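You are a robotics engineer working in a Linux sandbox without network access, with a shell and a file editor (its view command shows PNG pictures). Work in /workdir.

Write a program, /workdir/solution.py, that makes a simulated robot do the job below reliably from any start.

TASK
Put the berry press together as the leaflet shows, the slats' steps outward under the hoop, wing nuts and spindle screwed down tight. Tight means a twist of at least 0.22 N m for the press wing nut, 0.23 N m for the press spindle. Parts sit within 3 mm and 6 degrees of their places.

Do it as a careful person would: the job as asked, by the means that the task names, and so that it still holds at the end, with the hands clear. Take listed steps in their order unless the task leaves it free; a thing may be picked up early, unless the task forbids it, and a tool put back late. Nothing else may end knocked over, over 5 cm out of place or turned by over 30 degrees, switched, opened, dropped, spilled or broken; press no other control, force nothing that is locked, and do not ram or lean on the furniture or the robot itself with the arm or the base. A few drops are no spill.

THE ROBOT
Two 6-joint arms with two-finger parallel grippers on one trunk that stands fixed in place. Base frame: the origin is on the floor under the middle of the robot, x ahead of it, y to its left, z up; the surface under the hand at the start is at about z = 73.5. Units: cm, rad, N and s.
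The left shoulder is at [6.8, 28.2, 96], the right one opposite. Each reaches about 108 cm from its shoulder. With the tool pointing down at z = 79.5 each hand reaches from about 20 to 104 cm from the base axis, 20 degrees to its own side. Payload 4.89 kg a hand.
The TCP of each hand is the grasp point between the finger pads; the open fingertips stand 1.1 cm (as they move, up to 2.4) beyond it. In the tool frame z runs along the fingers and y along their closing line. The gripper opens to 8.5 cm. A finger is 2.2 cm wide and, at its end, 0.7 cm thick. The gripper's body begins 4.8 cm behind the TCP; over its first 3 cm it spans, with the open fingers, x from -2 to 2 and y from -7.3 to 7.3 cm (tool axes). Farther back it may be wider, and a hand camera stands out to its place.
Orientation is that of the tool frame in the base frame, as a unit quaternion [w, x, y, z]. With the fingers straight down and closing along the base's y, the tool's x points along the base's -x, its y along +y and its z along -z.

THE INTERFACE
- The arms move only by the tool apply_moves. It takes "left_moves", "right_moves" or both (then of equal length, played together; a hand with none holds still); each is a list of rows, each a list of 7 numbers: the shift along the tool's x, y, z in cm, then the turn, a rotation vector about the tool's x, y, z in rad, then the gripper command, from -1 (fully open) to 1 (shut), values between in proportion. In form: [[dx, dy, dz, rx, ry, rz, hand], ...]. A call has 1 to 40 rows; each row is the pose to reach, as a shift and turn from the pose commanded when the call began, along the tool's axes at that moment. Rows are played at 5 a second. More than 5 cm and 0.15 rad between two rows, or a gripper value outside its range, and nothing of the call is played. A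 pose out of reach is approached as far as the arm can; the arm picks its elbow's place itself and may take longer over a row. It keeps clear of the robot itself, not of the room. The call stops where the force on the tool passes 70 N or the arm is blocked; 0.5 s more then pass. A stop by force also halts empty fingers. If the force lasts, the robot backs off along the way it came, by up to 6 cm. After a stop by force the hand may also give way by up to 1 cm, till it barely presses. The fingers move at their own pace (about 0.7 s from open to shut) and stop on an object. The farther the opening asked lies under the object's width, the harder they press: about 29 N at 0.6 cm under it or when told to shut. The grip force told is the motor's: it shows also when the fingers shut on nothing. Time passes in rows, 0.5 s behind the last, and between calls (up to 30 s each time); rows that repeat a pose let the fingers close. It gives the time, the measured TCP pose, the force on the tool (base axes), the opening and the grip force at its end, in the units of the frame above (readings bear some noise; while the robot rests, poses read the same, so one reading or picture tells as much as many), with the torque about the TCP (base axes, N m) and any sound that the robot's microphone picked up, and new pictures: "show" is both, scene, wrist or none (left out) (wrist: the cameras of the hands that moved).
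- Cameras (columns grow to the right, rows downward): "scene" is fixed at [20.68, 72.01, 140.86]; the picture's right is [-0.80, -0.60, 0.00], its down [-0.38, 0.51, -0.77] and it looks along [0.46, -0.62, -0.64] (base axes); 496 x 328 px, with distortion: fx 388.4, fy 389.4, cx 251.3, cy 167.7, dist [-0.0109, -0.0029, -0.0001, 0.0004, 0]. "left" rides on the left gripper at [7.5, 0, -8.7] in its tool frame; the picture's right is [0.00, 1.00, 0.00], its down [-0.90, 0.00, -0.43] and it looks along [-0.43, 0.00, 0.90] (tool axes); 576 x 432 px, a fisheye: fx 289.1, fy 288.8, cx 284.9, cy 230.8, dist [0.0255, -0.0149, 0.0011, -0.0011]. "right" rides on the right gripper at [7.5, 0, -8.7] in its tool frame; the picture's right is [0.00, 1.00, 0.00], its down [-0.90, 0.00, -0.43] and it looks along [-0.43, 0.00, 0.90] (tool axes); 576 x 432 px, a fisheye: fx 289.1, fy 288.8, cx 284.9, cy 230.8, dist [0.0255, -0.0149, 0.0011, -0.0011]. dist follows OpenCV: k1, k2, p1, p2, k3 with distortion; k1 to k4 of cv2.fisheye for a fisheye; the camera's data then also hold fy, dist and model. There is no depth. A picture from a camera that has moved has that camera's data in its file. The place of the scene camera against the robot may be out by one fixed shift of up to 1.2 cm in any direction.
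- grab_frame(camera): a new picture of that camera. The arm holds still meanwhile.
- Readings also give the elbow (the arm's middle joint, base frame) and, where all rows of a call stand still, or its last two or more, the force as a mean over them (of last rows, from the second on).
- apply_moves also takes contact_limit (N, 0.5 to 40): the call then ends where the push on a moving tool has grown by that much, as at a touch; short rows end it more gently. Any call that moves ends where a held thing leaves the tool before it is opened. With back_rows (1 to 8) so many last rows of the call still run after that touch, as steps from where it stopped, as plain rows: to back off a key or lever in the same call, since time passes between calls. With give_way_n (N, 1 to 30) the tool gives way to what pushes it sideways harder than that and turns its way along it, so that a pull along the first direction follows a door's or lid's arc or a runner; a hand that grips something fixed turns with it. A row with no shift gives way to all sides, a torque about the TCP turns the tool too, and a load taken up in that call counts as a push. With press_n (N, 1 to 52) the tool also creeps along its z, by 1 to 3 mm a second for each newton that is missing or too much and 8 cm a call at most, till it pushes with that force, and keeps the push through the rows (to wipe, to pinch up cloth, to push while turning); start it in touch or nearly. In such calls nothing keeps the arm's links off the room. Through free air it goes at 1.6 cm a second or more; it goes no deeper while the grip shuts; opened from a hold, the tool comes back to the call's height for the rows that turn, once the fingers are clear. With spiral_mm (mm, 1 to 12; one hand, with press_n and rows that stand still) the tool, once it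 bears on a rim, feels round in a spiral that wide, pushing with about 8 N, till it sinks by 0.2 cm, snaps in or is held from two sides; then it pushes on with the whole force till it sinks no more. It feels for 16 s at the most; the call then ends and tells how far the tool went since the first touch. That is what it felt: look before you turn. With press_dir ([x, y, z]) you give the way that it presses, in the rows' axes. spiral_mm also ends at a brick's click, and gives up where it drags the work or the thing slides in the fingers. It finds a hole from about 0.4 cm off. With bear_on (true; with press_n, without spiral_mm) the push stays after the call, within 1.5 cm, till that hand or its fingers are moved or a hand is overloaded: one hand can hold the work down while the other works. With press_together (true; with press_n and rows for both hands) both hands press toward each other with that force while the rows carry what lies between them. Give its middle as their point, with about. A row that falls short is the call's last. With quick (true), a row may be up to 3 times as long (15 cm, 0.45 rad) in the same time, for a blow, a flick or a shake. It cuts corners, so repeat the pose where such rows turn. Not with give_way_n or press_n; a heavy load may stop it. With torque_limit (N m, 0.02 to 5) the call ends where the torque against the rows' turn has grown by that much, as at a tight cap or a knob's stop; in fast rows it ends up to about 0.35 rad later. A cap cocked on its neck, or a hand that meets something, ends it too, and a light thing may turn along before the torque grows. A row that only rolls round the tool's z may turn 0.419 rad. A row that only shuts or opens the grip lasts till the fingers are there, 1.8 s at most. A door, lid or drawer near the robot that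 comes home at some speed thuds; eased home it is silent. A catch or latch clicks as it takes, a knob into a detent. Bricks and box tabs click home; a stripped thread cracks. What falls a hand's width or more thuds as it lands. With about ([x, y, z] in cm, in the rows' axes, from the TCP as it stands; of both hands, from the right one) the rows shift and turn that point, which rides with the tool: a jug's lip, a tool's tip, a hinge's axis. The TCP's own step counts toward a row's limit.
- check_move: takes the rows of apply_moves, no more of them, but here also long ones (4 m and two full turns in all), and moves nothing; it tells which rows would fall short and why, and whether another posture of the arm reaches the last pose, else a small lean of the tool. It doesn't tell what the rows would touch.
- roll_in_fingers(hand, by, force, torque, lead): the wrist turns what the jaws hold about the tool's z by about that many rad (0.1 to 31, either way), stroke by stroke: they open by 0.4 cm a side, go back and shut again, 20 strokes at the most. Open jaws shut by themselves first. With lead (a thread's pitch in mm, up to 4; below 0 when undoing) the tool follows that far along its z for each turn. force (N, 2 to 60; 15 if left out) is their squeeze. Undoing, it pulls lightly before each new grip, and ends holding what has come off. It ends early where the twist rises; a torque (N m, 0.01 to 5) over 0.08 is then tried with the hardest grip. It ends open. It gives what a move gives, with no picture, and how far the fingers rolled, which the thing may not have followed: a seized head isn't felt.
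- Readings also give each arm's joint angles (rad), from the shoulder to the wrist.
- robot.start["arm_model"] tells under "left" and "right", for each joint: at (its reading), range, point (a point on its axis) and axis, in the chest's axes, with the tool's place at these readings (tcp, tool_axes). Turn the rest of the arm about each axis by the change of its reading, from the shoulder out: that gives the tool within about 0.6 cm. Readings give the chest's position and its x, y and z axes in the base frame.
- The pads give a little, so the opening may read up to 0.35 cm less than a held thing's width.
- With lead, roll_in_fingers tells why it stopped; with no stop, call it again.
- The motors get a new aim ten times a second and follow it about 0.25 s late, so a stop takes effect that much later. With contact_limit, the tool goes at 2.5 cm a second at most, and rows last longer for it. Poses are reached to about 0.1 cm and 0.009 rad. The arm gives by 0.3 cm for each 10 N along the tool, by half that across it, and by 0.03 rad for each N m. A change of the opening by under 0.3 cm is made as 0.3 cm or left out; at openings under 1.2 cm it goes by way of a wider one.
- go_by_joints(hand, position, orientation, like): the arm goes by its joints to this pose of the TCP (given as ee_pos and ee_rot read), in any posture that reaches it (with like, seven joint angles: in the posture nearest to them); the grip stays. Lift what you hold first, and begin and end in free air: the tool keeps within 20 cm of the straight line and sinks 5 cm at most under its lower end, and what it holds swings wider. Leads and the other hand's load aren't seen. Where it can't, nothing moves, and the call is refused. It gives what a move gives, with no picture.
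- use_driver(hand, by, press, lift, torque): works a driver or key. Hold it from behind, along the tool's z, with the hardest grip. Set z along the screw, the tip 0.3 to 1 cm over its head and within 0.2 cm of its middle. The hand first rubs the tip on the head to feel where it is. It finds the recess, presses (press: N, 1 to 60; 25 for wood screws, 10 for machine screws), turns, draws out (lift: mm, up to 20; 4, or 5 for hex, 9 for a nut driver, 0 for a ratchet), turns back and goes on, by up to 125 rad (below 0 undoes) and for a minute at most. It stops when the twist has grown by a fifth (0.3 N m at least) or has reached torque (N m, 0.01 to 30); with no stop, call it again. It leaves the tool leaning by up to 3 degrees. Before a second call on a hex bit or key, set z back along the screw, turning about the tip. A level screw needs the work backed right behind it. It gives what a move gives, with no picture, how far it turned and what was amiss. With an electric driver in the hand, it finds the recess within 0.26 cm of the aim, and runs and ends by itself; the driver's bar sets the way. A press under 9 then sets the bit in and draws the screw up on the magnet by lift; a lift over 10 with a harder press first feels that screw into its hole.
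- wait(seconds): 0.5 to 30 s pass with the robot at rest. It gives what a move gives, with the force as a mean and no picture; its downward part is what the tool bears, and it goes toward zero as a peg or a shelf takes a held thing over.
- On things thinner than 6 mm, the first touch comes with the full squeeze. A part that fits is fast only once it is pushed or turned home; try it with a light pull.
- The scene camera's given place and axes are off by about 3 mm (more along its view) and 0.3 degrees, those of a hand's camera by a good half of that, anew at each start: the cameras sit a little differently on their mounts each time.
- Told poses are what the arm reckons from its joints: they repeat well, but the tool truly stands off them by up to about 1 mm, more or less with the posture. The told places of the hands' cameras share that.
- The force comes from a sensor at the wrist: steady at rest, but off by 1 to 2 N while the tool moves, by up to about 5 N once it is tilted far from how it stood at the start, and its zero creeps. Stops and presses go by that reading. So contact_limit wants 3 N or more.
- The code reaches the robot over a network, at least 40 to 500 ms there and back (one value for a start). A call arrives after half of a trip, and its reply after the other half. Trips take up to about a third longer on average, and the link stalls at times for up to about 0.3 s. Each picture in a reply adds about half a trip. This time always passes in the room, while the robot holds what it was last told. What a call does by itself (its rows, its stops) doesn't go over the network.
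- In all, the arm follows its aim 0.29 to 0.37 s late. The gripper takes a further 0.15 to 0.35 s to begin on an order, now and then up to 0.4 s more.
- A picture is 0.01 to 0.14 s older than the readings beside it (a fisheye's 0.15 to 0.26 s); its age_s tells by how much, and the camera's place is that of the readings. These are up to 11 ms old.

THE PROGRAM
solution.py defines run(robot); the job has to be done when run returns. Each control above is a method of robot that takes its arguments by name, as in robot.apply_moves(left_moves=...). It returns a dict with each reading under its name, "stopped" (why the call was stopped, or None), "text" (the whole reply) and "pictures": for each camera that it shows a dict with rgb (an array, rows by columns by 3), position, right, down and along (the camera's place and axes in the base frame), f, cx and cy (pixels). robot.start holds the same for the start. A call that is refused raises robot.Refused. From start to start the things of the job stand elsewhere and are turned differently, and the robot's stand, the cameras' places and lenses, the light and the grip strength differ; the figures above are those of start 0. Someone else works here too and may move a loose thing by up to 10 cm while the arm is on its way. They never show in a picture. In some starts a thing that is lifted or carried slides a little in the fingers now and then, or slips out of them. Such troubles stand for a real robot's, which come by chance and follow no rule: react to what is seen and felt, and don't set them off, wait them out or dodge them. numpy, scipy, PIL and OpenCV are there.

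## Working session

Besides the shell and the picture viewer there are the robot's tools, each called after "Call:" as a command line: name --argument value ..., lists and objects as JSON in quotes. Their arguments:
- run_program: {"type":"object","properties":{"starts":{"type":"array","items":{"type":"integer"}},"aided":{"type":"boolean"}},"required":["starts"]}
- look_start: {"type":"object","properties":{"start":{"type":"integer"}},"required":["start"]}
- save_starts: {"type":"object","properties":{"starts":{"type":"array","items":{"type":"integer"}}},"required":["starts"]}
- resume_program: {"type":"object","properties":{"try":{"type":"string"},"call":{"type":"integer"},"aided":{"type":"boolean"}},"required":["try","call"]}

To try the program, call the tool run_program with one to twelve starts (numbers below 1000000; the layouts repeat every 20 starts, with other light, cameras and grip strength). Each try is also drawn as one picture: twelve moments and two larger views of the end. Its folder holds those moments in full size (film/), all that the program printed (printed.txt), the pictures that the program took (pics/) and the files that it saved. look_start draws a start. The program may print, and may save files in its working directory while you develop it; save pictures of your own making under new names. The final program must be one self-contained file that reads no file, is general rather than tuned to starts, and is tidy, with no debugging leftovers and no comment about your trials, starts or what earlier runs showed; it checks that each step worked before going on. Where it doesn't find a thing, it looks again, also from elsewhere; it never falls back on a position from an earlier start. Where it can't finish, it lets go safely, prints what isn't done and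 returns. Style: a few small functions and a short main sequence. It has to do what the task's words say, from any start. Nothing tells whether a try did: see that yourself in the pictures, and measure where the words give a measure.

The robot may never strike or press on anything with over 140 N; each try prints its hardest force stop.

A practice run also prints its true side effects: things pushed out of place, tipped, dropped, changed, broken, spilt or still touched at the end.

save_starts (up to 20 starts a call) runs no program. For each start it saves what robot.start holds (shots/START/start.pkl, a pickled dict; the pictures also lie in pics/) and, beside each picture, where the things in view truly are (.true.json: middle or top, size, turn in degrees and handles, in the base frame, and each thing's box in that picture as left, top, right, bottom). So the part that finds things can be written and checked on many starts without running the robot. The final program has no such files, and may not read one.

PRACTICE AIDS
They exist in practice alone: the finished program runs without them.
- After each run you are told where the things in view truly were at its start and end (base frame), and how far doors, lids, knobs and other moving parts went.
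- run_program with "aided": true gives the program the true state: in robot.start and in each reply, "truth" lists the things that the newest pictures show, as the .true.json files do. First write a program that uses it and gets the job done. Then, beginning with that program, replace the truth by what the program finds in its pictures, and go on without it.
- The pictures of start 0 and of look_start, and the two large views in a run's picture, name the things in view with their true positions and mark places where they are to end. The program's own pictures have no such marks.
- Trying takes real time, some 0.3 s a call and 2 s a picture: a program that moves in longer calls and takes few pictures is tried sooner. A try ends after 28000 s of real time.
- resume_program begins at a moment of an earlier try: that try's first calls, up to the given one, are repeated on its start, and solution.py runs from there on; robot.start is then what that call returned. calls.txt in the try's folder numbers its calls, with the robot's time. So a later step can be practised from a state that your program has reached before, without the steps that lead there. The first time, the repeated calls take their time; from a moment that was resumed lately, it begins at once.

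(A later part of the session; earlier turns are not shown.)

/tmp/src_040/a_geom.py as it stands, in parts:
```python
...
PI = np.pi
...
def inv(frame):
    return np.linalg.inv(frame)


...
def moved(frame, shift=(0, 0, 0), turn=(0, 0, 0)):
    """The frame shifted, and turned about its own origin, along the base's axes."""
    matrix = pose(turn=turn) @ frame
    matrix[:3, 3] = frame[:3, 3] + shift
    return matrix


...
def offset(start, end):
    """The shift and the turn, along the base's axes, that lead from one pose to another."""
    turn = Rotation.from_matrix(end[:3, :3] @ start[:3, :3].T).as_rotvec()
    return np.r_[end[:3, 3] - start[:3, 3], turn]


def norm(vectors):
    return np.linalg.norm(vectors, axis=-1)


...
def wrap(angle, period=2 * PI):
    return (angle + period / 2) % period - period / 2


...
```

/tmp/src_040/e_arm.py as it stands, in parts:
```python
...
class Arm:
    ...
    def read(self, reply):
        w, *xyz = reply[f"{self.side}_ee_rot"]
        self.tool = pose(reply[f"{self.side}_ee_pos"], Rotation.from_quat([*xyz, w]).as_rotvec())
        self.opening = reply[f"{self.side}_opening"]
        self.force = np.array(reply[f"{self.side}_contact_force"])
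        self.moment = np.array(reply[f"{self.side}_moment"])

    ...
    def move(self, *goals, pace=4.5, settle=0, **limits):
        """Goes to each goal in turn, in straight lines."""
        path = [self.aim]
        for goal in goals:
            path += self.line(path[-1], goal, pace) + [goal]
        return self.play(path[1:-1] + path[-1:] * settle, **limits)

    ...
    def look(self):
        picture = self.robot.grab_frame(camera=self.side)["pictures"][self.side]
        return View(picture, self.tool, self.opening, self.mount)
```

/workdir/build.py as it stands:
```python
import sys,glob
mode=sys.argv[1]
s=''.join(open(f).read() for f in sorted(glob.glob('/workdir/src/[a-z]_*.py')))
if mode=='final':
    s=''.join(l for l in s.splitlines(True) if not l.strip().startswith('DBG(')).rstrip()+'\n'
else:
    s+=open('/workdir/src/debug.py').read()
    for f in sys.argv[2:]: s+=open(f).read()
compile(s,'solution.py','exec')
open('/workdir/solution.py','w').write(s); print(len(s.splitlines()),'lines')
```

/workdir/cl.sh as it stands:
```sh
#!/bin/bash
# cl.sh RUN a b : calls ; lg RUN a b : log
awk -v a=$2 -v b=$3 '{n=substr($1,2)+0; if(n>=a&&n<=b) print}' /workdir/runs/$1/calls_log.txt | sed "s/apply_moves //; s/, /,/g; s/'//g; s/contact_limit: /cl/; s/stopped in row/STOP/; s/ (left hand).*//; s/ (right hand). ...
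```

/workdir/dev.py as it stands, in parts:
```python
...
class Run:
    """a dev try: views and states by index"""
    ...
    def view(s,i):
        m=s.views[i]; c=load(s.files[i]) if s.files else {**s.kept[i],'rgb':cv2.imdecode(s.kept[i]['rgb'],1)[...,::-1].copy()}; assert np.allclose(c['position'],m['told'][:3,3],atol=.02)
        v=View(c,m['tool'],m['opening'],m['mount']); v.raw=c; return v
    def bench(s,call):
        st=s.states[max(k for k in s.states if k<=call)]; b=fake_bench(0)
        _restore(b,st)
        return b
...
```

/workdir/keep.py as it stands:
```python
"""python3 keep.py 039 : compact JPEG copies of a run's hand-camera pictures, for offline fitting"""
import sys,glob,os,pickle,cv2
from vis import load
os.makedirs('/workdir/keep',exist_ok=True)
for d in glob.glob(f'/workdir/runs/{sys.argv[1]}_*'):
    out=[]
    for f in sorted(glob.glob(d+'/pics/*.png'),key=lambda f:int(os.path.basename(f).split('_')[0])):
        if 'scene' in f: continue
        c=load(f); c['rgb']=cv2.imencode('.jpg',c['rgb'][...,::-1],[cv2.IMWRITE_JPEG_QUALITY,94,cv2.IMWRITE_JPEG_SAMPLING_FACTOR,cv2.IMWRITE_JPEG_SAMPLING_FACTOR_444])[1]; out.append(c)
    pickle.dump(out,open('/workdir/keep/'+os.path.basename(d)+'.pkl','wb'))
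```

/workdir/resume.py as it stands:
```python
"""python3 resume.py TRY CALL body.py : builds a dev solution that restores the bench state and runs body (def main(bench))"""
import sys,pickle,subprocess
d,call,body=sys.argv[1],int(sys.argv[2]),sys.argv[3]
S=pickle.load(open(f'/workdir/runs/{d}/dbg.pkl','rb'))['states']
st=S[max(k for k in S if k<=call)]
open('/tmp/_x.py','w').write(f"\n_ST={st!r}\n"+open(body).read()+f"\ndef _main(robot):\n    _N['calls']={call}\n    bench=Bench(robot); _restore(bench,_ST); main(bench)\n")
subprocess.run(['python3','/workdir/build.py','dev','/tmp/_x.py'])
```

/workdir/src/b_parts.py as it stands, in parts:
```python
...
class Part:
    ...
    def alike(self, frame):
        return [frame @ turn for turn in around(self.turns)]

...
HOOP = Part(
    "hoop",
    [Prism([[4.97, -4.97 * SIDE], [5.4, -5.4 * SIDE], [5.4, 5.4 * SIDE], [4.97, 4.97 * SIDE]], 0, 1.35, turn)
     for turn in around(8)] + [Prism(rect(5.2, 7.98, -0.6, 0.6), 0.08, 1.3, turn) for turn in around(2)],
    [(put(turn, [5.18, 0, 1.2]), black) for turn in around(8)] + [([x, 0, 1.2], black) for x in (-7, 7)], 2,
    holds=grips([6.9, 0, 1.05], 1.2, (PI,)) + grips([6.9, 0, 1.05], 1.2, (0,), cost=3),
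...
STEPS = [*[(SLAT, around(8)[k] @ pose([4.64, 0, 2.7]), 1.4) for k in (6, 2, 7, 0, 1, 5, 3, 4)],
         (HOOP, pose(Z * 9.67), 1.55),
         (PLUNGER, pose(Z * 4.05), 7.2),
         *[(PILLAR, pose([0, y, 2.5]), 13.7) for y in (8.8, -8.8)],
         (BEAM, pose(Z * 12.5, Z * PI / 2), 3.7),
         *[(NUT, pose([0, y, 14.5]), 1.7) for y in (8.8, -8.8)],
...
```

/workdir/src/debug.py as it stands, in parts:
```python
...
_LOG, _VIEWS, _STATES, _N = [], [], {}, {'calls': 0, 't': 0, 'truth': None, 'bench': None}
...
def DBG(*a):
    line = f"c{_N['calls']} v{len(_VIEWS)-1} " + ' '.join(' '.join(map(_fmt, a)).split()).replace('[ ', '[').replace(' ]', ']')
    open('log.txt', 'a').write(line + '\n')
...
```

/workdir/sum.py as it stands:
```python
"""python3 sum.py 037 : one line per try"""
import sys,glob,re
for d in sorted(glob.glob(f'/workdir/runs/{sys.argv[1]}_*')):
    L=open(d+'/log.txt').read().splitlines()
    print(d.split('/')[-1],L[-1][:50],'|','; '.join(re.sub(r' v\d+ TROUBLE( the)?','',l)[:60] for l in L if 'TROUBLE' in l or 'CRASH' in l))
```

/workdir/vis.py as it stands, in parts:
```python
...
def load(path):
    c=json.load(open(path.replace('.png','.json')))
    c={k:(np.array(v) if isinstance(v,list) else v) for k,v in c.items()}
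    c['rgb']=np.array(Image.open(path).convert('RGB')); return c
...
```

Call:
run_program --starts '[10,12,7,21,22,3,20,26]' --aided true

```text
start 10: the program ran to its end; ended at 855 s after 292 calls; force stops 0; side effects: none; picture: runs/041_start10/film.png
truly, at the start (base frame, cm): berry press base middle [71.7, 5.9, 82.5], turned -89.0 degrees; basket slat middle [72.2, 45.4, 78.6], turned -179.0 degrees; basket slat middle [72.3, 38.6, 78.6], turned -179.0 degrees; basket slat middle [72.4, 31.8, 78.6], turned -179.0 degrees; basket slat middle [72.5, 25.0, 78.6], turned -179.0 degrees; basket slat middle [79.7, 45.5, 78.6], turned -179.0 degrees; basket slat middle [79.8, 38.7, 78.6], turned -179.0 degrees; basket slat middle [79.9, 32.0, 78.6], turned -179.0 degrees; basket slat middle [80.0, 25.2, 78.6], turned -179.0 degrees; basket hoop middle [61.0, 35.0, 75.9], turned 99.0 degrees; pressing plunger middle [77.3, -13.2, 77.5], turned 54.0 degrees; press pillar middle [80.4, -25.9, 79.4], turned -89.0 degrees; press pillar middle [80.5, -32.9, 79.4], turned -89.0 degrees; press beam middle [57.1, -33.1, 76.2], turned 116.0 degrees; press wing nut middle [71.0, -26.8, 75.4], turned -66.0 degrees; press wing nut middle [62.4, -10.8, 75.4], turned -165.0 degrees
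truly, at the end (base frame, cm): berry press base middle [71.7, 5.9, 82.5], turned -89.0 degrees; basket slat middle [72.8, 10.4, 81.3], turned 91.0 degrees; basket slat middle [77.5, 6.0, 81.2], turned 1.0 degrees; basket slat middle [69.8, 2.6, 81.3], turned -134.0 degrees; basket slat middle [68.6, 5.9, 81.4], turned -179.0 degrees; basket slat middle [72.9, 1.3, 81.2], turned -90.0 degrees; basket slat middle [76.2, 2.7, 81.2], turned -44.0 degrees; basket slat middle [76.0, 9.3, 81.2], turned 46.0 degrees; basket slat middle [69.8, 9.0, 81.3], turned 136.0 degrees; basket hoop middle [73.6, 5.6, 84.5], turned 91.0 degrees; pressing plunger middle [77.3, -13.2, 77.5], turned 54.0 degrees; press pillar middle [80.4, -25.9, 79.4], turned -89.0 degrees; press pillar middle [80.5, -32.9, 79.4], turned -89.0 degrees; press beam middle [57.1, -33.2, 76.2], turned 116.0 degrees; press wing nut middle [71.0, -26.8, 75.4], turned -66.0 degrees; press wing nut middle [62.4, -10.8, 75.4], turned -165.0 degrees

start 12: the program ran to its end; ended at 824 s after 342 calls; force stops 0; side effects: none; picture: runs/041_start12/film.png
truly, at the start (base frame, cm): berry press base middle [56.4, 1.5, 82.5], turned -90.0 degrees; basket slat middle [57.5, 41.0, 78.6], turned 180.0 degrees; basket slat middle [57.5, 34.2, 78.6], turned 180.0 degrees; basket slat middle [57.5, 27.4, 78.6], turned 180.0 degrees; basket slat middle [57.5, 20.6, 78.6], turned 180.0 degrees; basket slat middle [65.0, 41.0, 78.6], turned 180.0 degrees; basket slat middle [65.0, 34.2, 78.6], turned 180.0 degrees; basket slat middle [65.0, 27.4, 78.6], turned 180.0 degrees; basket slat middle [65.0, 20.6, 78.6], turned 180.0 degrees; basket hoop middle [45.2, 38.3, 75.6], turned -154.0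 degrees; pressing plunger middle [63.0, -21.0, 77.5], turned -90.0 degrees; press pillar middle [64.5, -30.5, 79.4], turned -90.0 degrees; press pillar middle [64.5, -37.5, 79.4], turned -90.0 degrees; press beam middle [41.5, -27.5, 76.6], turned -90.0 degrees; press wing nut middle [47.8, -20.3, 75.4], turned 14.0 degrees; press wing nut middle [59.8, -35.2, 75.4], turned 142.0 degrees
truly, at the end (base frame, cm): berry press base middle [56.4, 1.5, 82.5], turned -90.0 degrees; basket slat middle [57.5, 6.1, 81.2], turned 88.0 degrees; basket slat middle [62.1, 1.5, 81.3], turned 1.0 degrees; basket slat middle [54.2, -1.8, 81.3], turned -133.0 degrees; basket slat middle [52.8, 1.5, 81.2], turned 179.0 degrees; basket slat middle [57.5, -3.1, 81.3], turned -92.0 degrees; basket slat middle [60.7, -1.8, 81.3], turned -45.0 degrees; basket slat middle [60.8, 4.8, 81.3], turned 46.0 degrees; basket slat middle [54.2, 4.7, 81.2], turned 136.0 degrees; basket hoop middle [57.4, 1.7, 84.7], turned -90.0 degrees; pressing plunger middle [57.4, 1.4, 81.5], turned -30.0 degrees; press pillar middle [64.5, -30.5, 79.4], turned -90.0 degrees; press pillar middle [64.5, -37.5, 79.4], turned -90.0 degrees; press beam middle [41.5, -27.5, 76.6], turned -90.0 degrees; press wing nut middle [47.8, -20.3, 75.4], turned 14.0 degrees; press wing nut middle [59.8, -35.2, 75.4], turned 142.0 degrees

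start 7: the program ran to its end; ended at 828 s after 329 calls; force stops 0; side effects: none; picture: runs/041_start7/film.png
truly, at the start (base frame, cm): berry press base middle [71.4, -3.5, 82.5], turned -90.0 degrees; basket slat middle [72.5, 36.0, 78.6], turned 180.0 degrees; basket slat middle [72.5, 29.2, 78.6], turned 180.0 degrees; basket slat middle [72.5, 22.4, 78.6], turned 180.0 degrees; basket slat middle [72.5, 15.6, 78.6], turned 180.0 degrees; basket slat middle [80.0, 36.0, 78.6], turned 180.0 degrees; basket slat middle [80.0, 29.2, 78.6], turned 180.0 degrees; basket slat middle [80.0, 22.4, 78.6], turned 180.0 degrees; basket slat middle [80.0, 15.6, 78.6], turned 180.0 degrees; basket hoop middle [60.0, 25.5, 75.9], turned 0.0 degrees; pressing plunger middle [80.7, -22.3, 77.5], turned -134.0 degrees; press pillar middle [79.5, -35.5, 79.4], turned -90.0 degrees; press pillar middle [79.5, -42.5, 79.4], turned -90.0 degrees; press beam middle [56.5, -32.5, 76.6], turned -90.0 degrees; press wing nut middle [74.8, -33.7, 75.4], turned -162.0 degrees; press wing nut middle [70.7, -22.3, 75.4], turned -133.0 degrees
truly, at the end (base frame, cm): berry press base middle [71.4, -3.5, 82.5], turned -90.0 degrees; basket slat middle [72.8, 0.8, 81.4], turned 89.0 degrees; basket slat middle [77.1, -3.6, 81.2], turned 0.0 degrees; basket slat middle [69.5, -6.8, 81.3], turned -135.0 degrees; basket slat middle [68.2, -3.5, 81.3], turned 180.0 degrees; basket slat middle [72.5, -8.1, 81.2], turned -90.0 degrees; basket slat middle [75.8, -6.8, 81.2], turned -46.0 degrees; basket slat middle [75.9, -0.3, 81.3], turned 44.0 degrees; basket slat middle [69.8, -0.3, 81.4], turned 135.0 degrees; basket hoop middle [73.3, -3.9, 84.4], turned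 90.0 degrees; pressing plunger middle [80.7, -22.3, 77.5], turned -134.0 degrees; press pillar middle [79.5, -35.5, 79.4], turned -90.0 degrees; press pillar middle [79.5, -42.5, 79.4], turned -90.0 degrees; press beam middle [56.5, -32.5, 76.6], turned -90.0 degrees; press wing nut middle [74.8, -33.7, 75.4], turned -162.0 degrees; press wing nut middle [70.7, -22.3, 75.4], turned -133.0 degrees

start 21: the program ran to its end; ended at 815 s after 330 calls; force stops 0; side effects: none; picture: runs/041_start21/film.png
truly, at the start (base frame, cm): berry press base middle [66.4, 6.5, 82.5], turned -90.0 degrees; basket slat middle [67.5, 46.0, 78.6], turned 180.0 degrees; basket slat middle [67.5, 39.2, 78.6], turned 180.0 degrees; basket slat middle [67.5, 32.4, 78.6], turned 180.0 degrees; basket slat middle [67.5, 25.6, 78.6], turned 180.0 degrees; basket slat middle [75.0, 46.0, 78.6], turned 180.0 degrees; basket slat middle [75.0, 39.2, 78.6], turned 180.0 degrees; basket slat middle [75.0, 32.4, 78.6], turned 180.0 degrees; basket slat middle [75.0, 25.6, 78.6], turned 180.0 degrees; basket hoop middle [58.6, 35.7, 75.6], turned -14.0 degrees; pressing plunger middle [75.5, -11.5, 77.5], turned -16.0 degrees; press pillar middle [74.5, -25.5, 79.4], turned -90.0 degrees; press pillar middle [74.5, -32.5, 79.4], turned -90.0 degrees; press beam middle [49.1, -19.9, 76.5], turned 72.0 degrees; press wing nut middle [66.4, -12.8, 75.4], turned 32.0 degrees; press wing nut middle [56.8, -17.5, 75.4], turned 95.0 degrees
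truly, at the end (base frame, cm): berry press base middle [66.4, 6.5, 82.5], turned -90.0 degrees; basket slat middle [67.5, 11.1, 81.2], turned 91.0 degrees; basket slat middle [72.0, 6.5, 81.3], turned 0.0 degrees; basket slat middle [64.2, 3.2, 81.2], turned -135.0 degrees; basket slat middle [62.8, 6.5, 81.2], turned 180.0 degrees; basket slat middle [67.5, 1.9, 81.3], turned -90.0 degrees; basket slat middle [70.6, 3.3, 81.3], turned -46.0 degrees; basket slat middle [70.7, 9.8, 81.3], turned 44.0 degrees; basket slat middle [64.2, 9.7, 81.2], turned 135.0 degrees; basket hoop middle [67.2, 6.8, 84.6], turned -90.0 degrees; pressing plunger middle [67.4, 6.4, 81.5], turned -15.0 degrees; press pillar middle [74.5, -25.5, 79.4], turned -90.0 degrees; press beam middle [49.1, -19.9, 76.5], turned 72.0 degrees; press wing nut middle [66.4, -12.8, 75.4], turned 32.0 degrees; press wing nut middle [56.8, -17.5, 75.4], turned 95.0 degrees; press spindle middle [62.2, -34.9, 75.9], turned 26.0 degrees

start 22: the program ran to its end; ended at 989 s after 385 calls; force stops 0; side effects: none; picture: runs/041_start22/film.png
truly, at the start (base frame, cm): berry press base middle [61.9, 5.7, 82.5], turned -91.0 degrees; basket slat middle [63.4, 45.2, 78.6], turned 179.0 degrees; basket slat middle [63.4, 38.4, 78.6], turned 179.0 degrees; basket slat middle [63.3, 31.6, 78.6], turned 179.0 degrees; basket slat middle [63.2, 24.8, 78.6], turned 179.0 degrees; basket slat middle [70.9, 45.1, 78.6], turned 179.0 degrees; basket slat middle [70.9, 38.3, 78.6], turned 179.0 degrees; basket slat middle [70.8, 31.5, 78.6], turned 179.0 degrees; basket slat middle [70.7, 24.7, 78.6], turned 179.0 degrees; basket hoop middle [50.8, 34.8, 75.9], turned -1.0 degrees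; pressing plunger middle [69.7, -14.7, 77.5], turned -71.0 degrees; press pillar middle [69.7, -26.4, 79.4], turned -91.0 degrees; press pillar middle [69.6, -33.4, 79.4], turned -91.0 degrees; press beam middle [47.0, -30.5, 76.4], turned -92.0 degrees; press wing nut middle [51.7, -22.8, 75.4], turned -84.0 degrees; press wing nut middle [53.6, -11.3, 75.4], turned -108.0 degrees
truly, at the end (base frame, cm): berry press base middle [61.9, 5.7, 82.5], turned -91.0 degrees; basket slat middle [63.1, 10.3, 81.2], turned 88.0 degrees; basket slat middle [67.7, 5.6, 81.3], turned 0.0 degrees; basket slat middle [59.7, 2.4, 81.3], turned -135.0 degrees; basket slat middle [58.3, 5.8, 81.2], turned 179.0 degrees; basket slat middle [62.9, 1.1, 81.3], turned -92.0 degrees; basket slat middle [66.2, 2.4, 81.3], turned -45.0 degrees; basket slat middle [66.4, 8.9, 81.3], turned 43.0 degrees; basket slat middle [59.7, 9.0, 81.2], turned 135.0 degrees; basket hoop middle [62.9, 5.9, 84.7], turned -90.0 degrees; pressing plunger middle [63.0, 5.6, 81.5], turned -36.0 degrees; press pillar middle [69.7, -26.4, 79.4], turned -91.0 degrees; press pillar middle [69.6, -33.4, 79.4], turned -91.0 degrees; press beam middle [47.0, -30.5, 76.4], turned -92.0 degrees; press wing nut middle [51.7, -22.8, 75.4], turned -84.0 degrees; press wing nut middle [53.6, -11.3, 75.4], turned -108.0 degrees

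start 3: the program ran to its end; ended at 849 s after 341 calls; force stops 0; side effects: none; picture: runs/041_start3/film.png
truly, at the start (base frame, cm): berry press base middle [71.4, 6.5, 82.5], turned -90.0 degrees; basket slat middle [72.5, 46.0, 78.6], turned 180.0 degrees; basket slat middle [72.5, 39.2, 78.6], turned 180.0 degrees; basket slat middle [72.5, 32.4, 78.6], turned 180.0 degrees; basket slat middle [72.5, 25.6, 78.6], turned 180.0 degrees; basket slat middle [80.0, 46.0, 78.6], turned 180.0 degrees; basket slat middle [80.0, 39.2, 78.6], turned 180.0 degrees; basket slat middle [80.0, 32.4, 78.6], turned 180.0 degrees; basket slat middle [80.0, 25.6, 78.6], turned 180.0 degrees; basket hoop middle [61.0, 40.1, 75.7], turned 97.0 degrees; pressing plunger middle [78.0, -16.0, 77.5], turned -90.0 degrees; press pillar middle [79.5, -25.5, 79.4], turned -90.0 degrees; press pillar middle [79.5, -32.5, 79.4], turned -90.0 degrees; press beam middle [56.4, -31.2, 76.3], turned 80.0 degrees; press wing nut middle [62.1, -10.9, 75.4], turned -139.0 degrees; press wing nut middle [63.8, -20.1, 75.4], turned -143.0 degrees
truly, at the end (base frame, cm): berry press base middle [71.4, 6.5, 82.5], turned -90.0 degrees; basket slat middle [72.5, 11.1, 81.3], turned 91.0 degrees; basket slat middle [77.2, 6.5, 81.2], turned 0.0 degrees; basket slat middle [69.2, 3.3, 81.3], turned -135.0 degrees; basket slat middle [68.0, 6.5, 81.3], turned -179.0 degrees; basket slat middle [72.5, 1.8, 81.2], turned -90.0 degrees; basket slat middle [75.8, 3.2, 81.2], turned -45.0 degrees; basket slat middle [75.8, 9.8, 81.2], turned 46.0 degrees; basket slat middle [69.3, 9.7, 81.3], turned 135.0 degrees; basket hoop middle [72.9, 6.4, 84.6], turned 90.0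 degrees; pressing plunger middle [78.0, -16.0, 77.5], turned -90.0 degrees; press pillar middle [79.5, -25.5, 79.4], turned -90.0 degrees; press pillar middle [79.5, -32.5, 79.4], turned -90.0 degrees; press beam middle [56.4, -31.2, 76.3], turned 80.0 degrees; press wing nut middle [62.1, -10.9, 75.4], turned -139.0 degrees; press wing nut middle [63.8, -20.1, 75.4], turned -143.0 degrees

start 20: the program ran to its end; ended at 719 s after 243 calls; force stops 0; side effects: none; picture: runs/041_start20/film.png
truly, at the start (base frame, cm): berry press base middle [66.4, 6.5, 82.5], turned -90.0 degrees; basket slat middle [67.5, 46.0, 78.6], turned 180.0 degrees; basket slat middle [67.5, 39.2, 78.6], turned 180.0 degrees; basket slat middle [67.5, 32.4, 78.6], turned 180.0 degrees; basket slat middle [67.5, 25.6, 78.6], turned 180.0 degrees; basket slat middle [75.0, 46.0, 78.6], turned 180.0 degrees; basket slat middle [75.0, 39.2, 78.6], turned 180.0 degrees; basket slat middle [75.0, 32.4, 78.6], turned 180.0 degrees; basket slat middle [75.0, 25.6, 78.6], turned 180.0 degrees; basket hoop middle [56.7, 39.2, 75.5], turned 78.0 degrees; pressing plunger middle [73.0, -16.0, 77.5], turned -90.0 degrees; press pillar middle [74.5, -25.5, 79.4], turned -90.0 degrees; press pillar middle [74.5, -32.5, 79.4], turned -90.0 degrees; press beam middle [51.5, -22.5, 76.6], turned -90.0 degrees; press wing nut middle [60.9, -26.4, 75.4], turned 33.0 degrees; press wing nut middle [57.4, -20.7, 75.4], turned -151.0 degrees
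truly, at the end (base frame, cm): berry press base middle [66.4, 6.5, 82.5], turned -90.0 degrees; basket slat middle [67.5, 11.2, 81.2], turned 90.0 degrees; basket slat middle [72.1, 6.5, 81.2], turned 0.0 degrees; basket slat middle [64.2, 3.2, 81.2], turned -135.0 degrees; basket slat middle [62.8, 6.5, 81.3], turned 179.0 degrees; basket slat middle [67.6, 1.8, 81.2], turned -90.0 degrees; basket slat middle [70.7, 3.2, 81.2], turned -45.0 degrees; basket slat middle [70.8, 9.8, 81.2], turned 45.0 degrees; basket slat middle [64.3, 9.8, 81.2], turned 135.0 degrees; basket hoop middle [56.8, 39.2, 75.5], turned 78.0 degrees; pressing plunger middle [73.0, -16.0, 77.5], turned -90.0 degrees; press pillar middle [74.5, -25.5, 79.4], turned -90.0 degrees; press pillar middle [74.5, -32.5, 79.4], turned -90.0 degrees; press beam middle [51.5, -22.5, 76.6], turned -90.0 degrees; press wing nut middle [60.9, -26.4, 75.4], turned 33.0 degrees; press wing nut middle [57.4, -20.7, 75.4], turned -151.0 degrees

start 26: the program ran to its end; ended at 917 s after 336 calls; force stops 0; side effects: none; picture: runs/041_start26/film.png
truly, at the start (base frame, cm): berry press base middle [56.9, 8.8, 82.5], turned -91.0 degrees; basket slat middle [58.7, 48.3, 78.6], turned 179.0 degrees; basket slat middle [58.6, 41.5, 78.6], turned 179.0 degrees; basket slat middle [58.5, 34.7, 78.6], turned 179.0 degrees; basket slat middle [58.4, 27.9, 78.6], turned 179.0 degrees; basket slat middle [66.2, 48.2, 78.6], turned 179.0 degrees; basket slat middle [66.1, 41.4, 78.6], turned 179.0 degrees; basket slat middle [66.0, 34.6, 78.6], turned 179.0 degrees; basket slat middle [65.9, 27.8, 78.6], turned 179.0 degrees; basket hoop middle [48.6, 34.3, 75.6], turned -19.0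 degrees; pressing plunger middle [61.8, -9.2, 77.5], turned 160.0 degrees; press pillar middle [64.5, -23.3, 79.4], turned -91.0 degrees; press pillar middle [64.4, -30.3, 79.4], turned -91.0 degrees; press beam middle [41.6, -19.9, 76.6], turned -91.0 degrees; press wing nut middle [55.1, -23.5, 75.4], turned -121.0 degrees; press wing nut middle [47.8, -21.2, 75.4], turned 102.0 degrees
truly, at the end (base frame, cm): berry press base middle [57.0, 8.8, 82.5], turned -91.0 degrees; basket slat middle [58.2, 13.5, 81.2], turned 88.0 degrees; basket slat middle [62.5, 9.0, 81.3], turned -1.0 degrees; basket slat middle [54.8, 5.7, 81.3], turned -136.0 degrees; basket slat middle [53.4, 8.9, 81.2], turned 179.0 degrees; basket slat middle [57.8, 4.5, 81.3], turned -91.0 degrees; basket slat middle [61.0, 5.7, 81.3], turned -46.0 degrees; basket slat middle [61.3, 12.0, 81.3], turned 45.0 degrees; basket slat middle [54.8, 12.1, 81.2], turned 134.0 degrees; basket hoop middle [57.7, 9.5, 84.5], turned -89.0 degrees; pressing plunger middle [57.9, 8.8, 81.5], turned 158.0 degrees; press pillar middle [64.5, -23.3, 79.4], turned -91.0 degrees; press pillar middle [64.4, -30.3, 79.4], turned -91.0 degrees; press beam middle [41.6, -19.9, 76.6], turned -91.0 degrees; press wing nut middle [55.1, -23.5, 75.4], turned -121.0 degrees; press wing nut middle [47.8, -21.2, 75.4], turned 102.0 degrees
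```

```bash
cd /workdir && python3 keep.py 041 >/dev/null; python3 sum.py 041; for s in 10 7 3; do echo == $s; grep "v[0-9]* hoop \|slid\|centre\|TRUE \[(\|placed [89]\|TROUBLE" runs/041_start$s/log.txt | awk '/ hoop [-0-9]/{printf "%s:%s ",$4,$5; next} {print}' | cut -c1-230 | head -32; done
```

```text
041_start10 c292 v103 END real 2072.53 cpu 380.39 | c230 hoop does not sit in its place; c273 hoop does not sit in its place; c292 no hoop was found
041_start12 c342 v112 END real 2180.07 cpu 428.41 | c230 hoop does not sit in its place; c342 hoop does not sit in its place
041_start20 c243 v88 END real 1781.26 cpu 371.90 | c199 hoop is not where it was; c224 hoop is not where it was; c243 no hoop was found
041_start21 c330 v102 END real 1976.73 cpu 289.21 | c330 hoop does not sit in its place
041_start22 c385 v127 END real 2311.91 cpu 387.13 | c245 hoop does not sit in its place; c289 hoop does not sit in its place; c385 hoop does not sit in its place
041_start26 c336 v111 END real 2171.18 cpu 342.37 | c234 hoop does not sit in its place; c336 hoop does not sit in its place
041_start3 c341 v118 END real 2054.19 cpu 371.29 | c241 hoop does not sit in its place; c292 hoop does not sit in its place; c341 hoop does not sit in its place
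041_start7 c329 v109 END real 1939.53 cpu 371.76 | c167 slat slipped out of the fingers; c280 hoop does not sit in its place; c329 hoop does not sit in its place
== 10
1.65:-0.30 1.50:0.00 1.35:0.10 1.20:-0.40 1.05:0.10 0.90:0.10 0.75:0.90 0.60:1.50 0.45:1.50 0.30:2.60 c219 v72 slid [0.02 0.01 -0.01]d[-0.1 0.8 0.1] 0.61
c219 v72 centre [0.01 -0.08 0.29]d[0.2 1. 0.2] [0.8 -0.3 -0.7]
c221 v73 slid [-0.03 -0.02 0.01]d[0.1 0.3 0.] 0.60
c221 v73 centre [0.01 0.05 0.04]d[-0.3 0.5 -0.2] [1.6 -0.8 2.]
c224 v74 placed 8 hoop [0.39 0.05 -0.11] 2.54 0.53 0.78
c230 v77 placed 8 hoop [0.36 0.07 -0.08] 2.65 0.48 0.73
c230 v77 TROUBLE the hoop does not sit in its place
0.50:0.60 0.35:2.70 c262 v89 slid [-0.04 0.01 -0.01]d[0.2 -0.1 -0.1] 0.59
c262 v89 centre [-0.03 -0.03 0.33]d[0. 0.3 0.2] [-0.1 0.2 -0.8]
c264 v90 slid [-0.01 0.02 -0.04]d[0.1 -0. -0.] 0.58
c264 v90 centre [0.03 0.03 0.13]d[-0. 0.2 0.] [1.7 -0.2 3.3]
c267 v91 placed 8 hoop [0.76 -0.28 -0.3] 4.26 0.54 0.79
c273 v94 placed 8 hoop [0.76 -0.3 -0.27] 4.49 0.44 0.65
c273 v94 TROUBLE the hoop does not sit in its place
c292 v103 TROUBLE no hoop was found
== 7
c167 v56 TROUBLE the slat slipped out of the fingers
1.65:-1.50 1.50:-1.70 1.35:-0.90 1.20:-1.70 1.05:-1.60 0.90:-0.20 0.75:0.60 0.60:0.90 0.45:0.40 0.30:1.30 c259 v83 slid [-0.04 -0. 0.15]d[-0.3 1.4 0.] 0.60
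c259 v83 centre [-0.06 -0.05 0.49]d[-0.8 1.4 -0.2] [-1.6 -3.2 2.2]
c261 v84 slid [0.03 -0.04 0.28]d[-0.2 2. 0.2] 0.59
c261 v84 centre [0.09 -0.06 0.42]d[-0.1 2. 0.7] [0.8 -3.5 3.5]
c263 v85 slid [-0.04 -0.01 0.29]d[0.7 2.7 0.2] 0.56
c263 v85 centre [-0.06 -0.06 0.28]d[0.5 2.9 0.4] [0.4 -3.3 2.7]
c265 v86 slid [0.01 -0.04 0.37]d[0.3 3. 0.3] 0.56
c265 v86 centre [-0.05 -0.01 0.32]d[0.1 3.1 0.2] [-1.1 -3.5 1.5]
c267 v87 slid [-0.02 0.05 0.33]d[0. 3. -0.2] 0.58
c267 v87 centre [-0.05 -0.05 0.29]d[0.5 3. 0.1] [0.1 -3.4 2.4]
c271 v88 placed 8 hoop [0.1 -0.97 -0.25] 7.66 0.63 0.96
c280 v91 placed 8 hoop [0.07 -0.98 -0.3] 6.87 0.56 0.93
c280 v91 TROUBLE the hoop does not sit in its place
0.50:1.50 0.35:0.90 c316 v103 slid [-0.02 0.01 -0.09]d[-0.2 0.1 -0.1] 0.51
c316 v103 centre [0. -0.06 0.15]d[-0.6 0.1 -0.4] [0.6 -0.8 -0.5]
c318 v104 slid [0.05 -0.01 0.03]d[0.1 0.1 0.] 0.52
c318 v104 centre [-0. -0.14 0.06]d[0.4 0.2 0.6] [1. -2.5 1.4]
c320 v105 slid [-0.02 -0.04 0.06]d[0.1 0.1 0.3] 0.50
c320 v105 centre [0.02 -0.04 0.12]d[-0.3 0.1 0.2] [2. -2.7 2.3]
c323 v106 placed 8 hoop [0.73 -0.41 -0.31] 4.40 0.57 1.00
c329 v109 placed 8 hoop [0.77 -0.4 -0.25] 6.15 0.57 0.92
c329 v109 TROUBLE the hoop does not sit in its place
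== 3
1.65:-0.40 1.50:-0.70 1.35:-0.40 1.20:-0.60 1.05:-0.70 0.90:0.50 0.75:0.80 0.60:0.60 0.45:1.70 0.30:3.20 c223 v72 slid [0. 0.01 0.04]d[-0.4 0.1 -0.2] 0.54
c223 v72 centre [0.09 -0.12 0.38]d[-0.5 0.3 -0.4] [3. -0.8 1.7]
c225 v73 slid [0.01 -0.02 0.08]d[-0.2 0.7 0.3] 0.55
c225 v73 centre [-0.03 -0.01 0.28]d[-0.4 0.9 0.5] [1.5 -0.2 0.2]
c227 v74 slid [-0. -0.03 0.05]d[0.2 0.5 0.1] 0.57
c227 v74 centre [-0.02 -0.04 0.27]d[-0. 1. 0.4] [1.4 -1.7 2.]
c229 v75 slid [0.01 0.02 0.19]d[0.1 1.7 -0.] 0.56
c229 v75 centre [0.02 -0.06 0.2]d[0.1 1.4 0.2] [2.1 -2.4 2.6]
c231 v76 slid [-0.02 -0.02 0.19]d[-0.1 1.2 0.1] 0.57
c231 v76 centre [-0.02 -0.02 0.26]d[-0.3 1.2 0.1] [2.4 -2.5 2.6]
c235 v77 placed 8 hoop [0.38 -0.65 -0.15] 4.47 0.51 0.82
c241 v80 placed 8 hoop [0.38 -0.68 -0.13] 5.67 0.48 0.77
c241 v80 TROUBLE the hoop does not sit in its place
0.50:1.40 0.35:2.70 c274 v92 slid [-0.01 -0.01 -0.]d[0.1 0.1 0.] 0.54
c274 v92 centre [0.01 0.05 0.35]d[0.2 0.3 -0.1] [0.5 1.2 -0.6]
c276 v93 slid [0. 0.03 0.11]d[-0.1 0.4 -0.3] 0.56
c276 v93 centre [0.08 0.01 0.37]d[0.2 0.7 -0.1] [0.9 0.5 -2.]
c278 v94 slid [0.02 -0.01 -0.04]d[-0. -0.1 0.1] 0.56
c278 v94 centre [0.07 0.06 0.33]d[0. 0.7 -0.2] [1.4 0. -0.7]
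c280 v95 slid [-0.03 0.01 0.06]d[0.4 0.4 0.] 0.56
c280 v95 centre [0.06 0.02 0.32]d[0.5 0.8 -0.1] [3.7 1. 2.5]
c282 v96 slid [0.01 -0.02 0.11]d[0. 0.9 0.1] 0.56
c282 v96 centre [-0.05 -0.08 0.11]d[-0. 0.6 0.2] [2.5 -1.2 3.7]
c286 v97 placed 8 hoop [-0.02 -0.33 -0.12] 0.15 0.52 0.84
c292 v100 placed 8 hoop [-0.02 -0.35 -0.09] 1.17 0.49 0.80
c292 v100 TROUBLE the hoop does not sit in its place
0.50:0.70 0.35:3.90 c327 v112 slid [-0.11 -0.04 -0.1]d[-0.1 -0.7 -0.1] 0.53
c327 v112 centre [0.07 -0.01 0.21]d[-0.3 -1. -0.1] [2.4 -2.1 1.6]
c329 v113 slid [0.02 -0.01 -0.03]d[-0.5 -0.1 0.3] 0.53
c329 v113 centre [0.06 0.05 0.11]d[-0.5 -0. 0.7] [4. 0.7 3.7]
c331 v114 slid [-0.03 -0.01 0.08]d[-0.2 0.4 -0.1] 0.54
c331 v114 centre [-0. 0. 0.08]d[-0.3 0.2 -0.2] [6.1 -0.9 3.5]
```

```bash
cd /workdir && cat > /tmp/t.py <<'E'
exec(open('dev.py').read())
from PIL import Image
def slats(R,i):
    t=R.views[i]['truth']; g=lambda n:[x for x in t if n in x['name']]
    b=g('base')[0]; yaw=np.radians(b['yaw']+90); o=np.array(b['centre'])+1.09*np.array([np.cos(yaw),np.sin(yaw),0])
    out={}
    for s in g('slat'):
        e=np.array(s['centre'])-o; k=int(round((np.arctan2(e[1],e[0])-yaw)/(PI/4)))%8; a=k*PI/4+yaw
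        out[k]=f"{k}:{10*(e[0]*np.cos(a)+e[1]*np.sin(a)-4.64):+.0f},{10*(-e[0]*np.sin(a)+e[1]*np.cos(a)):+.0f},{10*(s['centre'][2]-81.2):.0f},t{s['tilt']}"
    h=g('hoop')[0]
    print(i,' '.join(out[k] for k in sorted(out)),'H',(np.array(h['centre'])-o)[:2].round(1),h['centre'][2],h['tilt'],h['size'])
R=Run('runs/041_start10')
for i in (71,72,73,74,88,89,90,91): slats(R,i)
R3=Run('runs/041_start3')
for i in (71,72,74,76,77,92,96,97,112,113,114,115): slats(R3,i)
ims=[R.view(i).raw['rgb'] for i in (90,91)]+[R3.view(i).raw['rgb'] for i in (114,115)]
Image.fromarray(np.vstack([np.hstack(ims[:2]),np.hstack(ims[2:])]).astype(np.uint8)).save('/tmp/a.png')
E
python3 - < /tmp/t.py; ./cl.sh 041_start10 254 267 | cut -c1-130
```

```text
71 0:+1,-0,0,t0 1:+1,-0,0,t0 2:+0,-1,0,t0 3:-1,-0,0,t0 4:-1,-1,0,t0 5:+0,-1,0,t0 6:+1,+1,0,t0 7:+0,+1,0,t0 H [0.1 0.1] 87.3 1 [10.8, 16.0, 1.4]
72 0:+1,-0,0,t0 1:+0,+0,1,t0 2:+0,+0,1,t0 3:-1,-0,1,t0 4:-0,+0,0,t0 5:+0,-1,0,t0 6:-0,+0,0,t0 7:+0,+1,0,t0 H [ 0.  -0.1] 85.1 1 [10.8, 16.0, 1.4]
73 0:+1,-0,0,t0 1:+1,-0,0,t0 2:+0,+0,0,t0 3:+0,+1,0,t0 4:-0,+0,0,t0 5:+0,-1,0,t0 6:-0,+0,0,t0 7:+0,+1,0,t0 H [0.  0.1] 84.9 0 [10.8, 16.0, 1.4]
74 0:+1,-0,0,t0 1:+1,-0,0,t0 2:+0,+0,0,t0 3:-1,-0,1,t1 4:-3,-1,1,t3 5:-1,-1,1,t2 6:-0,+0,0,t0 7:+0,+1,1,t0 H [0.4 0.1] 84.6 3 [10.8, 16.0, 1.4]
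88 0:+1,-0,0,t0 1:+1,-0,0,t0 2:+0,+0,0,t0 3:-1,-0,1,t1 4:-3,-1,1,t3 5:-1,-1,1,t2 6:-0,+0,0,t0 7:+0,+1,1,t0 H [0.4 0.1] 84.6 3 [10.8, 16.0, 1.4]
89 0:+1,-0,0,t0 1:+0,+0,0,t0 2:+0,+0,0,t0 3:+1,-0,0,t0 4:-0,+0,0,t0 5:+0,+1,0,t0 6:-0,+0,0,t0 7:+0,+1,0,t0 H [ 0. -0.] 85.1 0 [10.8, 16.0, 1.4]
90 0:+1,-0,0,t0 1:+1,-0,0,t0 2:+0,+0,0,t0 3:+1,-0,0,t0 4:-0,+0,0,t0 5:+0,+1,0,t0 6:-0,+0,0,t0 7:+0,+1,0,t0 H [ 0. -0.] 85.0 0 [10.8, 16.0, 1.4]
91 0:+1,-0,0,t0 1:+0,+0,0,t0 2:-2,-1,1,t2 3:-3,-1,1,t6 4:-5,-1,2,t6 5:-2,+2,1,t3 6:-0,+0,0,t0 7:+0,+1,0,t0 H [ 0.8 -0.3] 84.5 6 [10.8, 16.0, 1.4]
71 0:+1,+0,0,t0 1:+0,-0,0,t0 2:+1,-1,0,t0 3:-1,-1,0,t0 4:-0,+0,0,t0 5:-1,+1,0,t0 6:+1,+1,0,t0 7:+0,+0,0,t0 H [0.  0.1] 87.2 0 [10.8, 16.0, 1.4]
72 0:+1,+0,0,t0 1:+0,-0,0,t0 2:-0,-0,0,t0 3:+0,-0,0,t0 4:-0,+0,0,t0 5:+0,+0,0,t0 6:+1,+1,0,t0 7:+0,+0,0,t0 H [0.1 0. ] 85.2 1 [10.8, 16.0, 1.4]
74 0:+1,+0,0,t0 1:+0,-0,0,t0 2:-0,-0,0,t0 3:+0,-0,0,t1 4:+1,+0,0,t0 5:+0,+0,0,t0 6:+1,+1,0,t0 7:+0,+0,0,t0 H [ 0.  -0.1] 85.1 1 [10.8, 16.0, 1.4]
76 0:+1,+0,0,t0 1:+0,-0,0,t0 2:-0,-0,0,t0 3:+0,-0,0,t1 4:+1,+0,0,t0 5:+0,+0,0,t0 6:+1,+0,0,t0 7:+0,+0,0,t0 H [0. 0.] 85.0 1 [10.8, 16.0, 1.4]
77 0:+1,+0,0,t0 1:-1,-0,1,t2 2:-3,-0,1,t6 3:-4,-0,1,t6 4:-1,+0,1,t3 5:+0,+0,0,t0 6:+1,+0,0,t0 7:+0,+0,0,t0 H [ 0.4 -0.7] 84.6 6 [10.8, 16.0, 1.4]
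92 0:+1,+0,0,t0 1:+0,-0,0,t0 2:+1,-0,0,t0 3:+0,-0,0,t0 4:-0,+0,0,t0 5:+0,+0,0,t0 6:+1,+0,0,t0 7:+0,+0,0,t0 H [0. 0.] 85.2 0 [10.8, 16.0, 1.4]
96 0:+1,+0,0,t0 1:-0,+1,1,t0 2:-0,+1,0,t1 3:+0,-0,0,t0 4:+1,+0,0,t0 5:+0,+0,0,t0 6:+1,+0,0,t0 7:+0,+0,0,t0 H [-0.1 -0.1] 84.9 1 [10.8, 16.0, 1.4]
97 0:+1,+0,1,t1 1:-1,-0,1,t2 2:-1,-0,1,t3 3:-1,-0,1,t2 4:+1,+0,0,t0 5:+0,+0,0,t0 6:+1,+0,0,t0 7:+0,+0,0,t0 H [ 0.  -0.4] 84.6 2 [10.8, 16.0, 1.4]
112 0:+1,+0,0,t0 1:+0,-0,0,t0 2:-0,+1,0,t0 3:+0,-0,0,t0 4:-0,+0,0,t0 5:+0,+0,0,t0 6:+1,+0,0,t0 7:+0,+0,0,t0 H [0. 0.] 85.0 2 [10.8, 16.0, 1.4]
113 0:+1,+0,0,t0 1:+0,-0,0,t0 2:+1,+1,0,t0 3:+0,-0,0,t0 4:+1,+0,0,t0 5:+0,+0,0,t1 6:+1,+0,0,t0 7:+0,+0,0,t0 H [0. 0.] 84.9 1 [10.8, 16.0, 1.4]
114 0:+1,+0,0,t0 1:+0,-0,0,t0 2:+1,+1,0,t0 3:+0,-0,0,t0 4:+1,+0,0,t0 5:+0,+0,0,t0 6:+1,+0,0,t0 7:+0,+0,0,t0 H [0. 0.] 84.9 0 [10.8, 16.0, 1.4]
115 0:+1,+0,0,t0 1:+0,-0,0,t0 2:-0,-0,1,t1 3:-1,-0,1,t2 4:-1,+0,1,t3 5:-1,-1,1,t2 6:+1,+0,0,t0 7:+0,+0,0,t0 H [ 0.4 -0.1] 84.6 3 [10.8, 16.0, 1.4]
c255 t750.6 left n1 {} p[80.2,6.06,88.55] q0.293 f[0.0,-0.5,0.5] m[0.08,0.01,0.0] o3.0 g0.0 
c256 t752.8 left n6 {cl6} p[80.29,6.07,86.21] q0.293 f[0.8,-0.2,0.1] m[0.02,0.12,0.0] o3.0 g0.0 
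c257 t754.8 left n3 {} p[80.29,6.07,86.21] q0.293 f[0.5,-0.5,0.3] m[0.07,0.06,0.0] o1.2 g31.0 
c258 t757.7 left n9 {} p[79.81,5.96,87.2] q0.3 f[0.3,0.2,-2.1] m[0.07,-0.13,-0.06] o1.2 g30.6 
c259 t759.7 left n5 {} p[79.82,6.44,87.18] q0.358 f[-0.2,0.4,-1.5] m[0.16,0.03,-0.13] o1.2 g30.5 
c260 t762.0 left n6 {} p[79.79,5.57,87.07] q0.255 f[0.6,0.8,0.6] m[0.03,0.07,-0.05] o1.2 g30.7 
c261 t763.6 left n3 {} p[79.78,6.04,87.03] q0.307 f[-0.1,0.2,-0.8] m[0.07,0.03,-0.05] o1.2 g30.6 
c263 t766.2 left n4 {cl5} p[79.82,6.07,86.89] q0.305 f[1.7,-0.2,3.3] m[0.13,0.2,-0.08] o1.2 g30.2 
c265 t769.8 left n3 {} p[79.84,6.06,86.88] q0.305 f[0.1,-0.2,-0.2] m[0.05,-0.06,-0.01] o2.04 g0.1 
c266 t771.8 left n5 {} p[79.78,5.98,91.19] q0.298 f[0.1,0.0,-0.1] m[0.02,0.03,-0.02] o2.04 g0.1 
```

View /tmp/a.png

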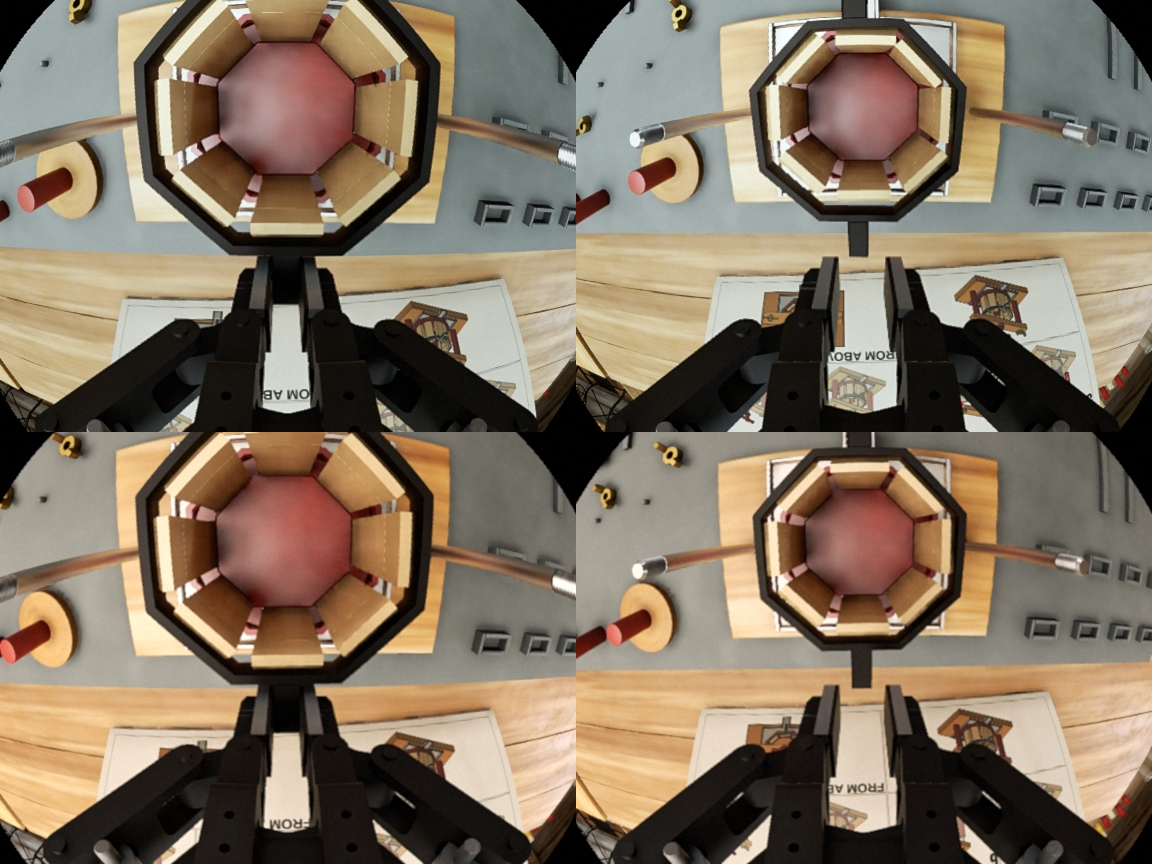

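```bash
cd /workdir && cat > /tmp/probe.py <<'E'
def tr():
    t=_N['truth']; g=lambda n:[x for x in t if n in x['name']]
    b=g('base')[0]; yaw=np.radians(b['yaw']+90); o=np.array(b['centre'])+1.09*np.array([np.cos(yaw),np.sin(yaw),0])
    out={}
    for s in g('slat'):
        e=np.array(s['centre'])-o; k=int(round((np.arctan2(e[1],e[0])-yaw)/(PI/4)))%8; a=k*PI/4+yaw
        out[k]=f"{s['tilt']}"+("" if abs(wrap(np.radians(s['yaw'])-a))<0.02 else f"y{np.degrees(wrap(np.radians(s['yaw'])-a)):.0f}")
    h=g('hoop')[0]
    return f"{' '.join(out[k] for k in sorted(out))} H{(np.array(h['centre'])-o)[:2].round(1)} {h['centre'][2]} t{h['tilt']}"
E
cat /tmp/probe.py > /tmp/b.py; cat >> /tmp/b.py <<'E'
def main(bench):
    arm=[a for a in bench.arms if a.load][0]
    place=min(HOOP.alike(bench.base@STEPS[8][1]),key=lambda f:norm(offset(f,arm.tool@arm.load.frame)))
    def go(x,y,z):
        arm.move(moved(place,[x,y,z])@inv(arm.load.frame),pace=0.1,settle=5); arm.look()
        DBG('GO',x,y,z,offset(place,arm.tool@arm.load.frame)[:3],arm.force,arm.moment,tr())
    for z in (1.0,2.2,1.4,1.0,0.8,0.6): go(0,0,z)
    for x,y in ((-.2,0),(-.4,0),(0,0),(.2,0),(.4,0),(0,0),(0,.3),(0,-.3),(0,0)): go(x,y,0.6)
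    for z in (0.5,0.4,0.3,0.2,0.1,0,-0.1,-0.2,-0.3,-0.2,-0.1,0,0.1): go(0,0,z)
E
python3 resume.py 041_start3 327 /tmp/b.py
```

```text
1482 lines
```

Call:
resume_program --try "041_start3" --call 327 --aided true

```text
start 3: the program ran to its end; ended at 893 s after 56 calls; force stops 0; side effects: berry hoop is still touched; picture: runs/042_start3/film.png
truly, at the start (base frame, cm): berry press base middle [71.4, 6.5, 82.5], turned -90.0 degrees; basket slat middle [72.5, 46.0, 78.6], turned 180.0 degrees; basket slat middle [72.5, 39.2, 78.6], turned 180.0 degrees; basket slat middle [72.5, 32.4, 78.6], turned 180.0 degrees; basket slat middle [72.5, 25.6, 78.6], turned 180.0 degrees; basket slat middle [80.0, 46.0, 78.6], turned 180.0 degrees; basket slat middle [80.0, 39.2, 78.6], turned 180.0 degrees; basket slat middle [80.0, 32.4, 78.6], turned 180.0 degrees; basket slat middle [80.0, 25.6, 78.6], turned 180.0 degrees; basket hoop middle [61.0, 40.1, 75.7], turned 97.0 degrees; pressing plunger middle [78.0, -16.0, 77.5], turned -90.0 degrees; press pillar middle [79.5, -25.5, 79.4], turned -90.0 degrees; press pillar middle [79.5, -32.5, 79.4], turned -90.0 degrees; press beam middle [56.4, -31.2, 76.3], turned 80.0 degrees; press wing nut middle [62.1, -10.9, 75.4], turned -139.0 degrees; press wing nut middle [63.8, -20.1, 75.4], turned -143.0 degrees
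truly, at the end (base frame, cm): berry press base middle [71.4, 6.5, 82.5], turned -90.0 degrees; basket slat middle [72.4, 11.2, 81.2], turned 90.0 degrees; basket slat middle [77.2, 6.6, 81.2], turned 0.0 degrees; basket slat middle [69.2, 3.2, 81.3], turned -135.0 degrees; basket slat middle [67.9, 6.5, 81.2], turned -180.0 degrees; basket slat middle [72.5, 1.8, 81.2], turned -90.0 degrees; basket slat middle [75.8, 3.2, 81.2], turned -45.0 degrees; basket slat middle [75.8, 9.8, 81.2], turned 46.0 degrees; basket slat middle [69.2, 9.9, 81.3], turned 135.0 degrees; basket hoop middle [72.6, 6.6, 84.7], turned 91.0 degrees; pressing plunger middle [78.0, -16.0, 77.5], turned -90.0 degrees; press pillar middle [79.5, -25.5, 79.4], turned -90.0 degrees; press pillar middle [79.5, -32.5, 79.4], turned -90.0 degrees; press beam middle [56.4, -31.3, 76.3], turned 80.0 degrees; press wing nut middle [62.1, -10.9, 75.4], turned -139.0 degrees; press wing nut middle [63.8, -20.1, 75.4], turned -143.0 degrees
```

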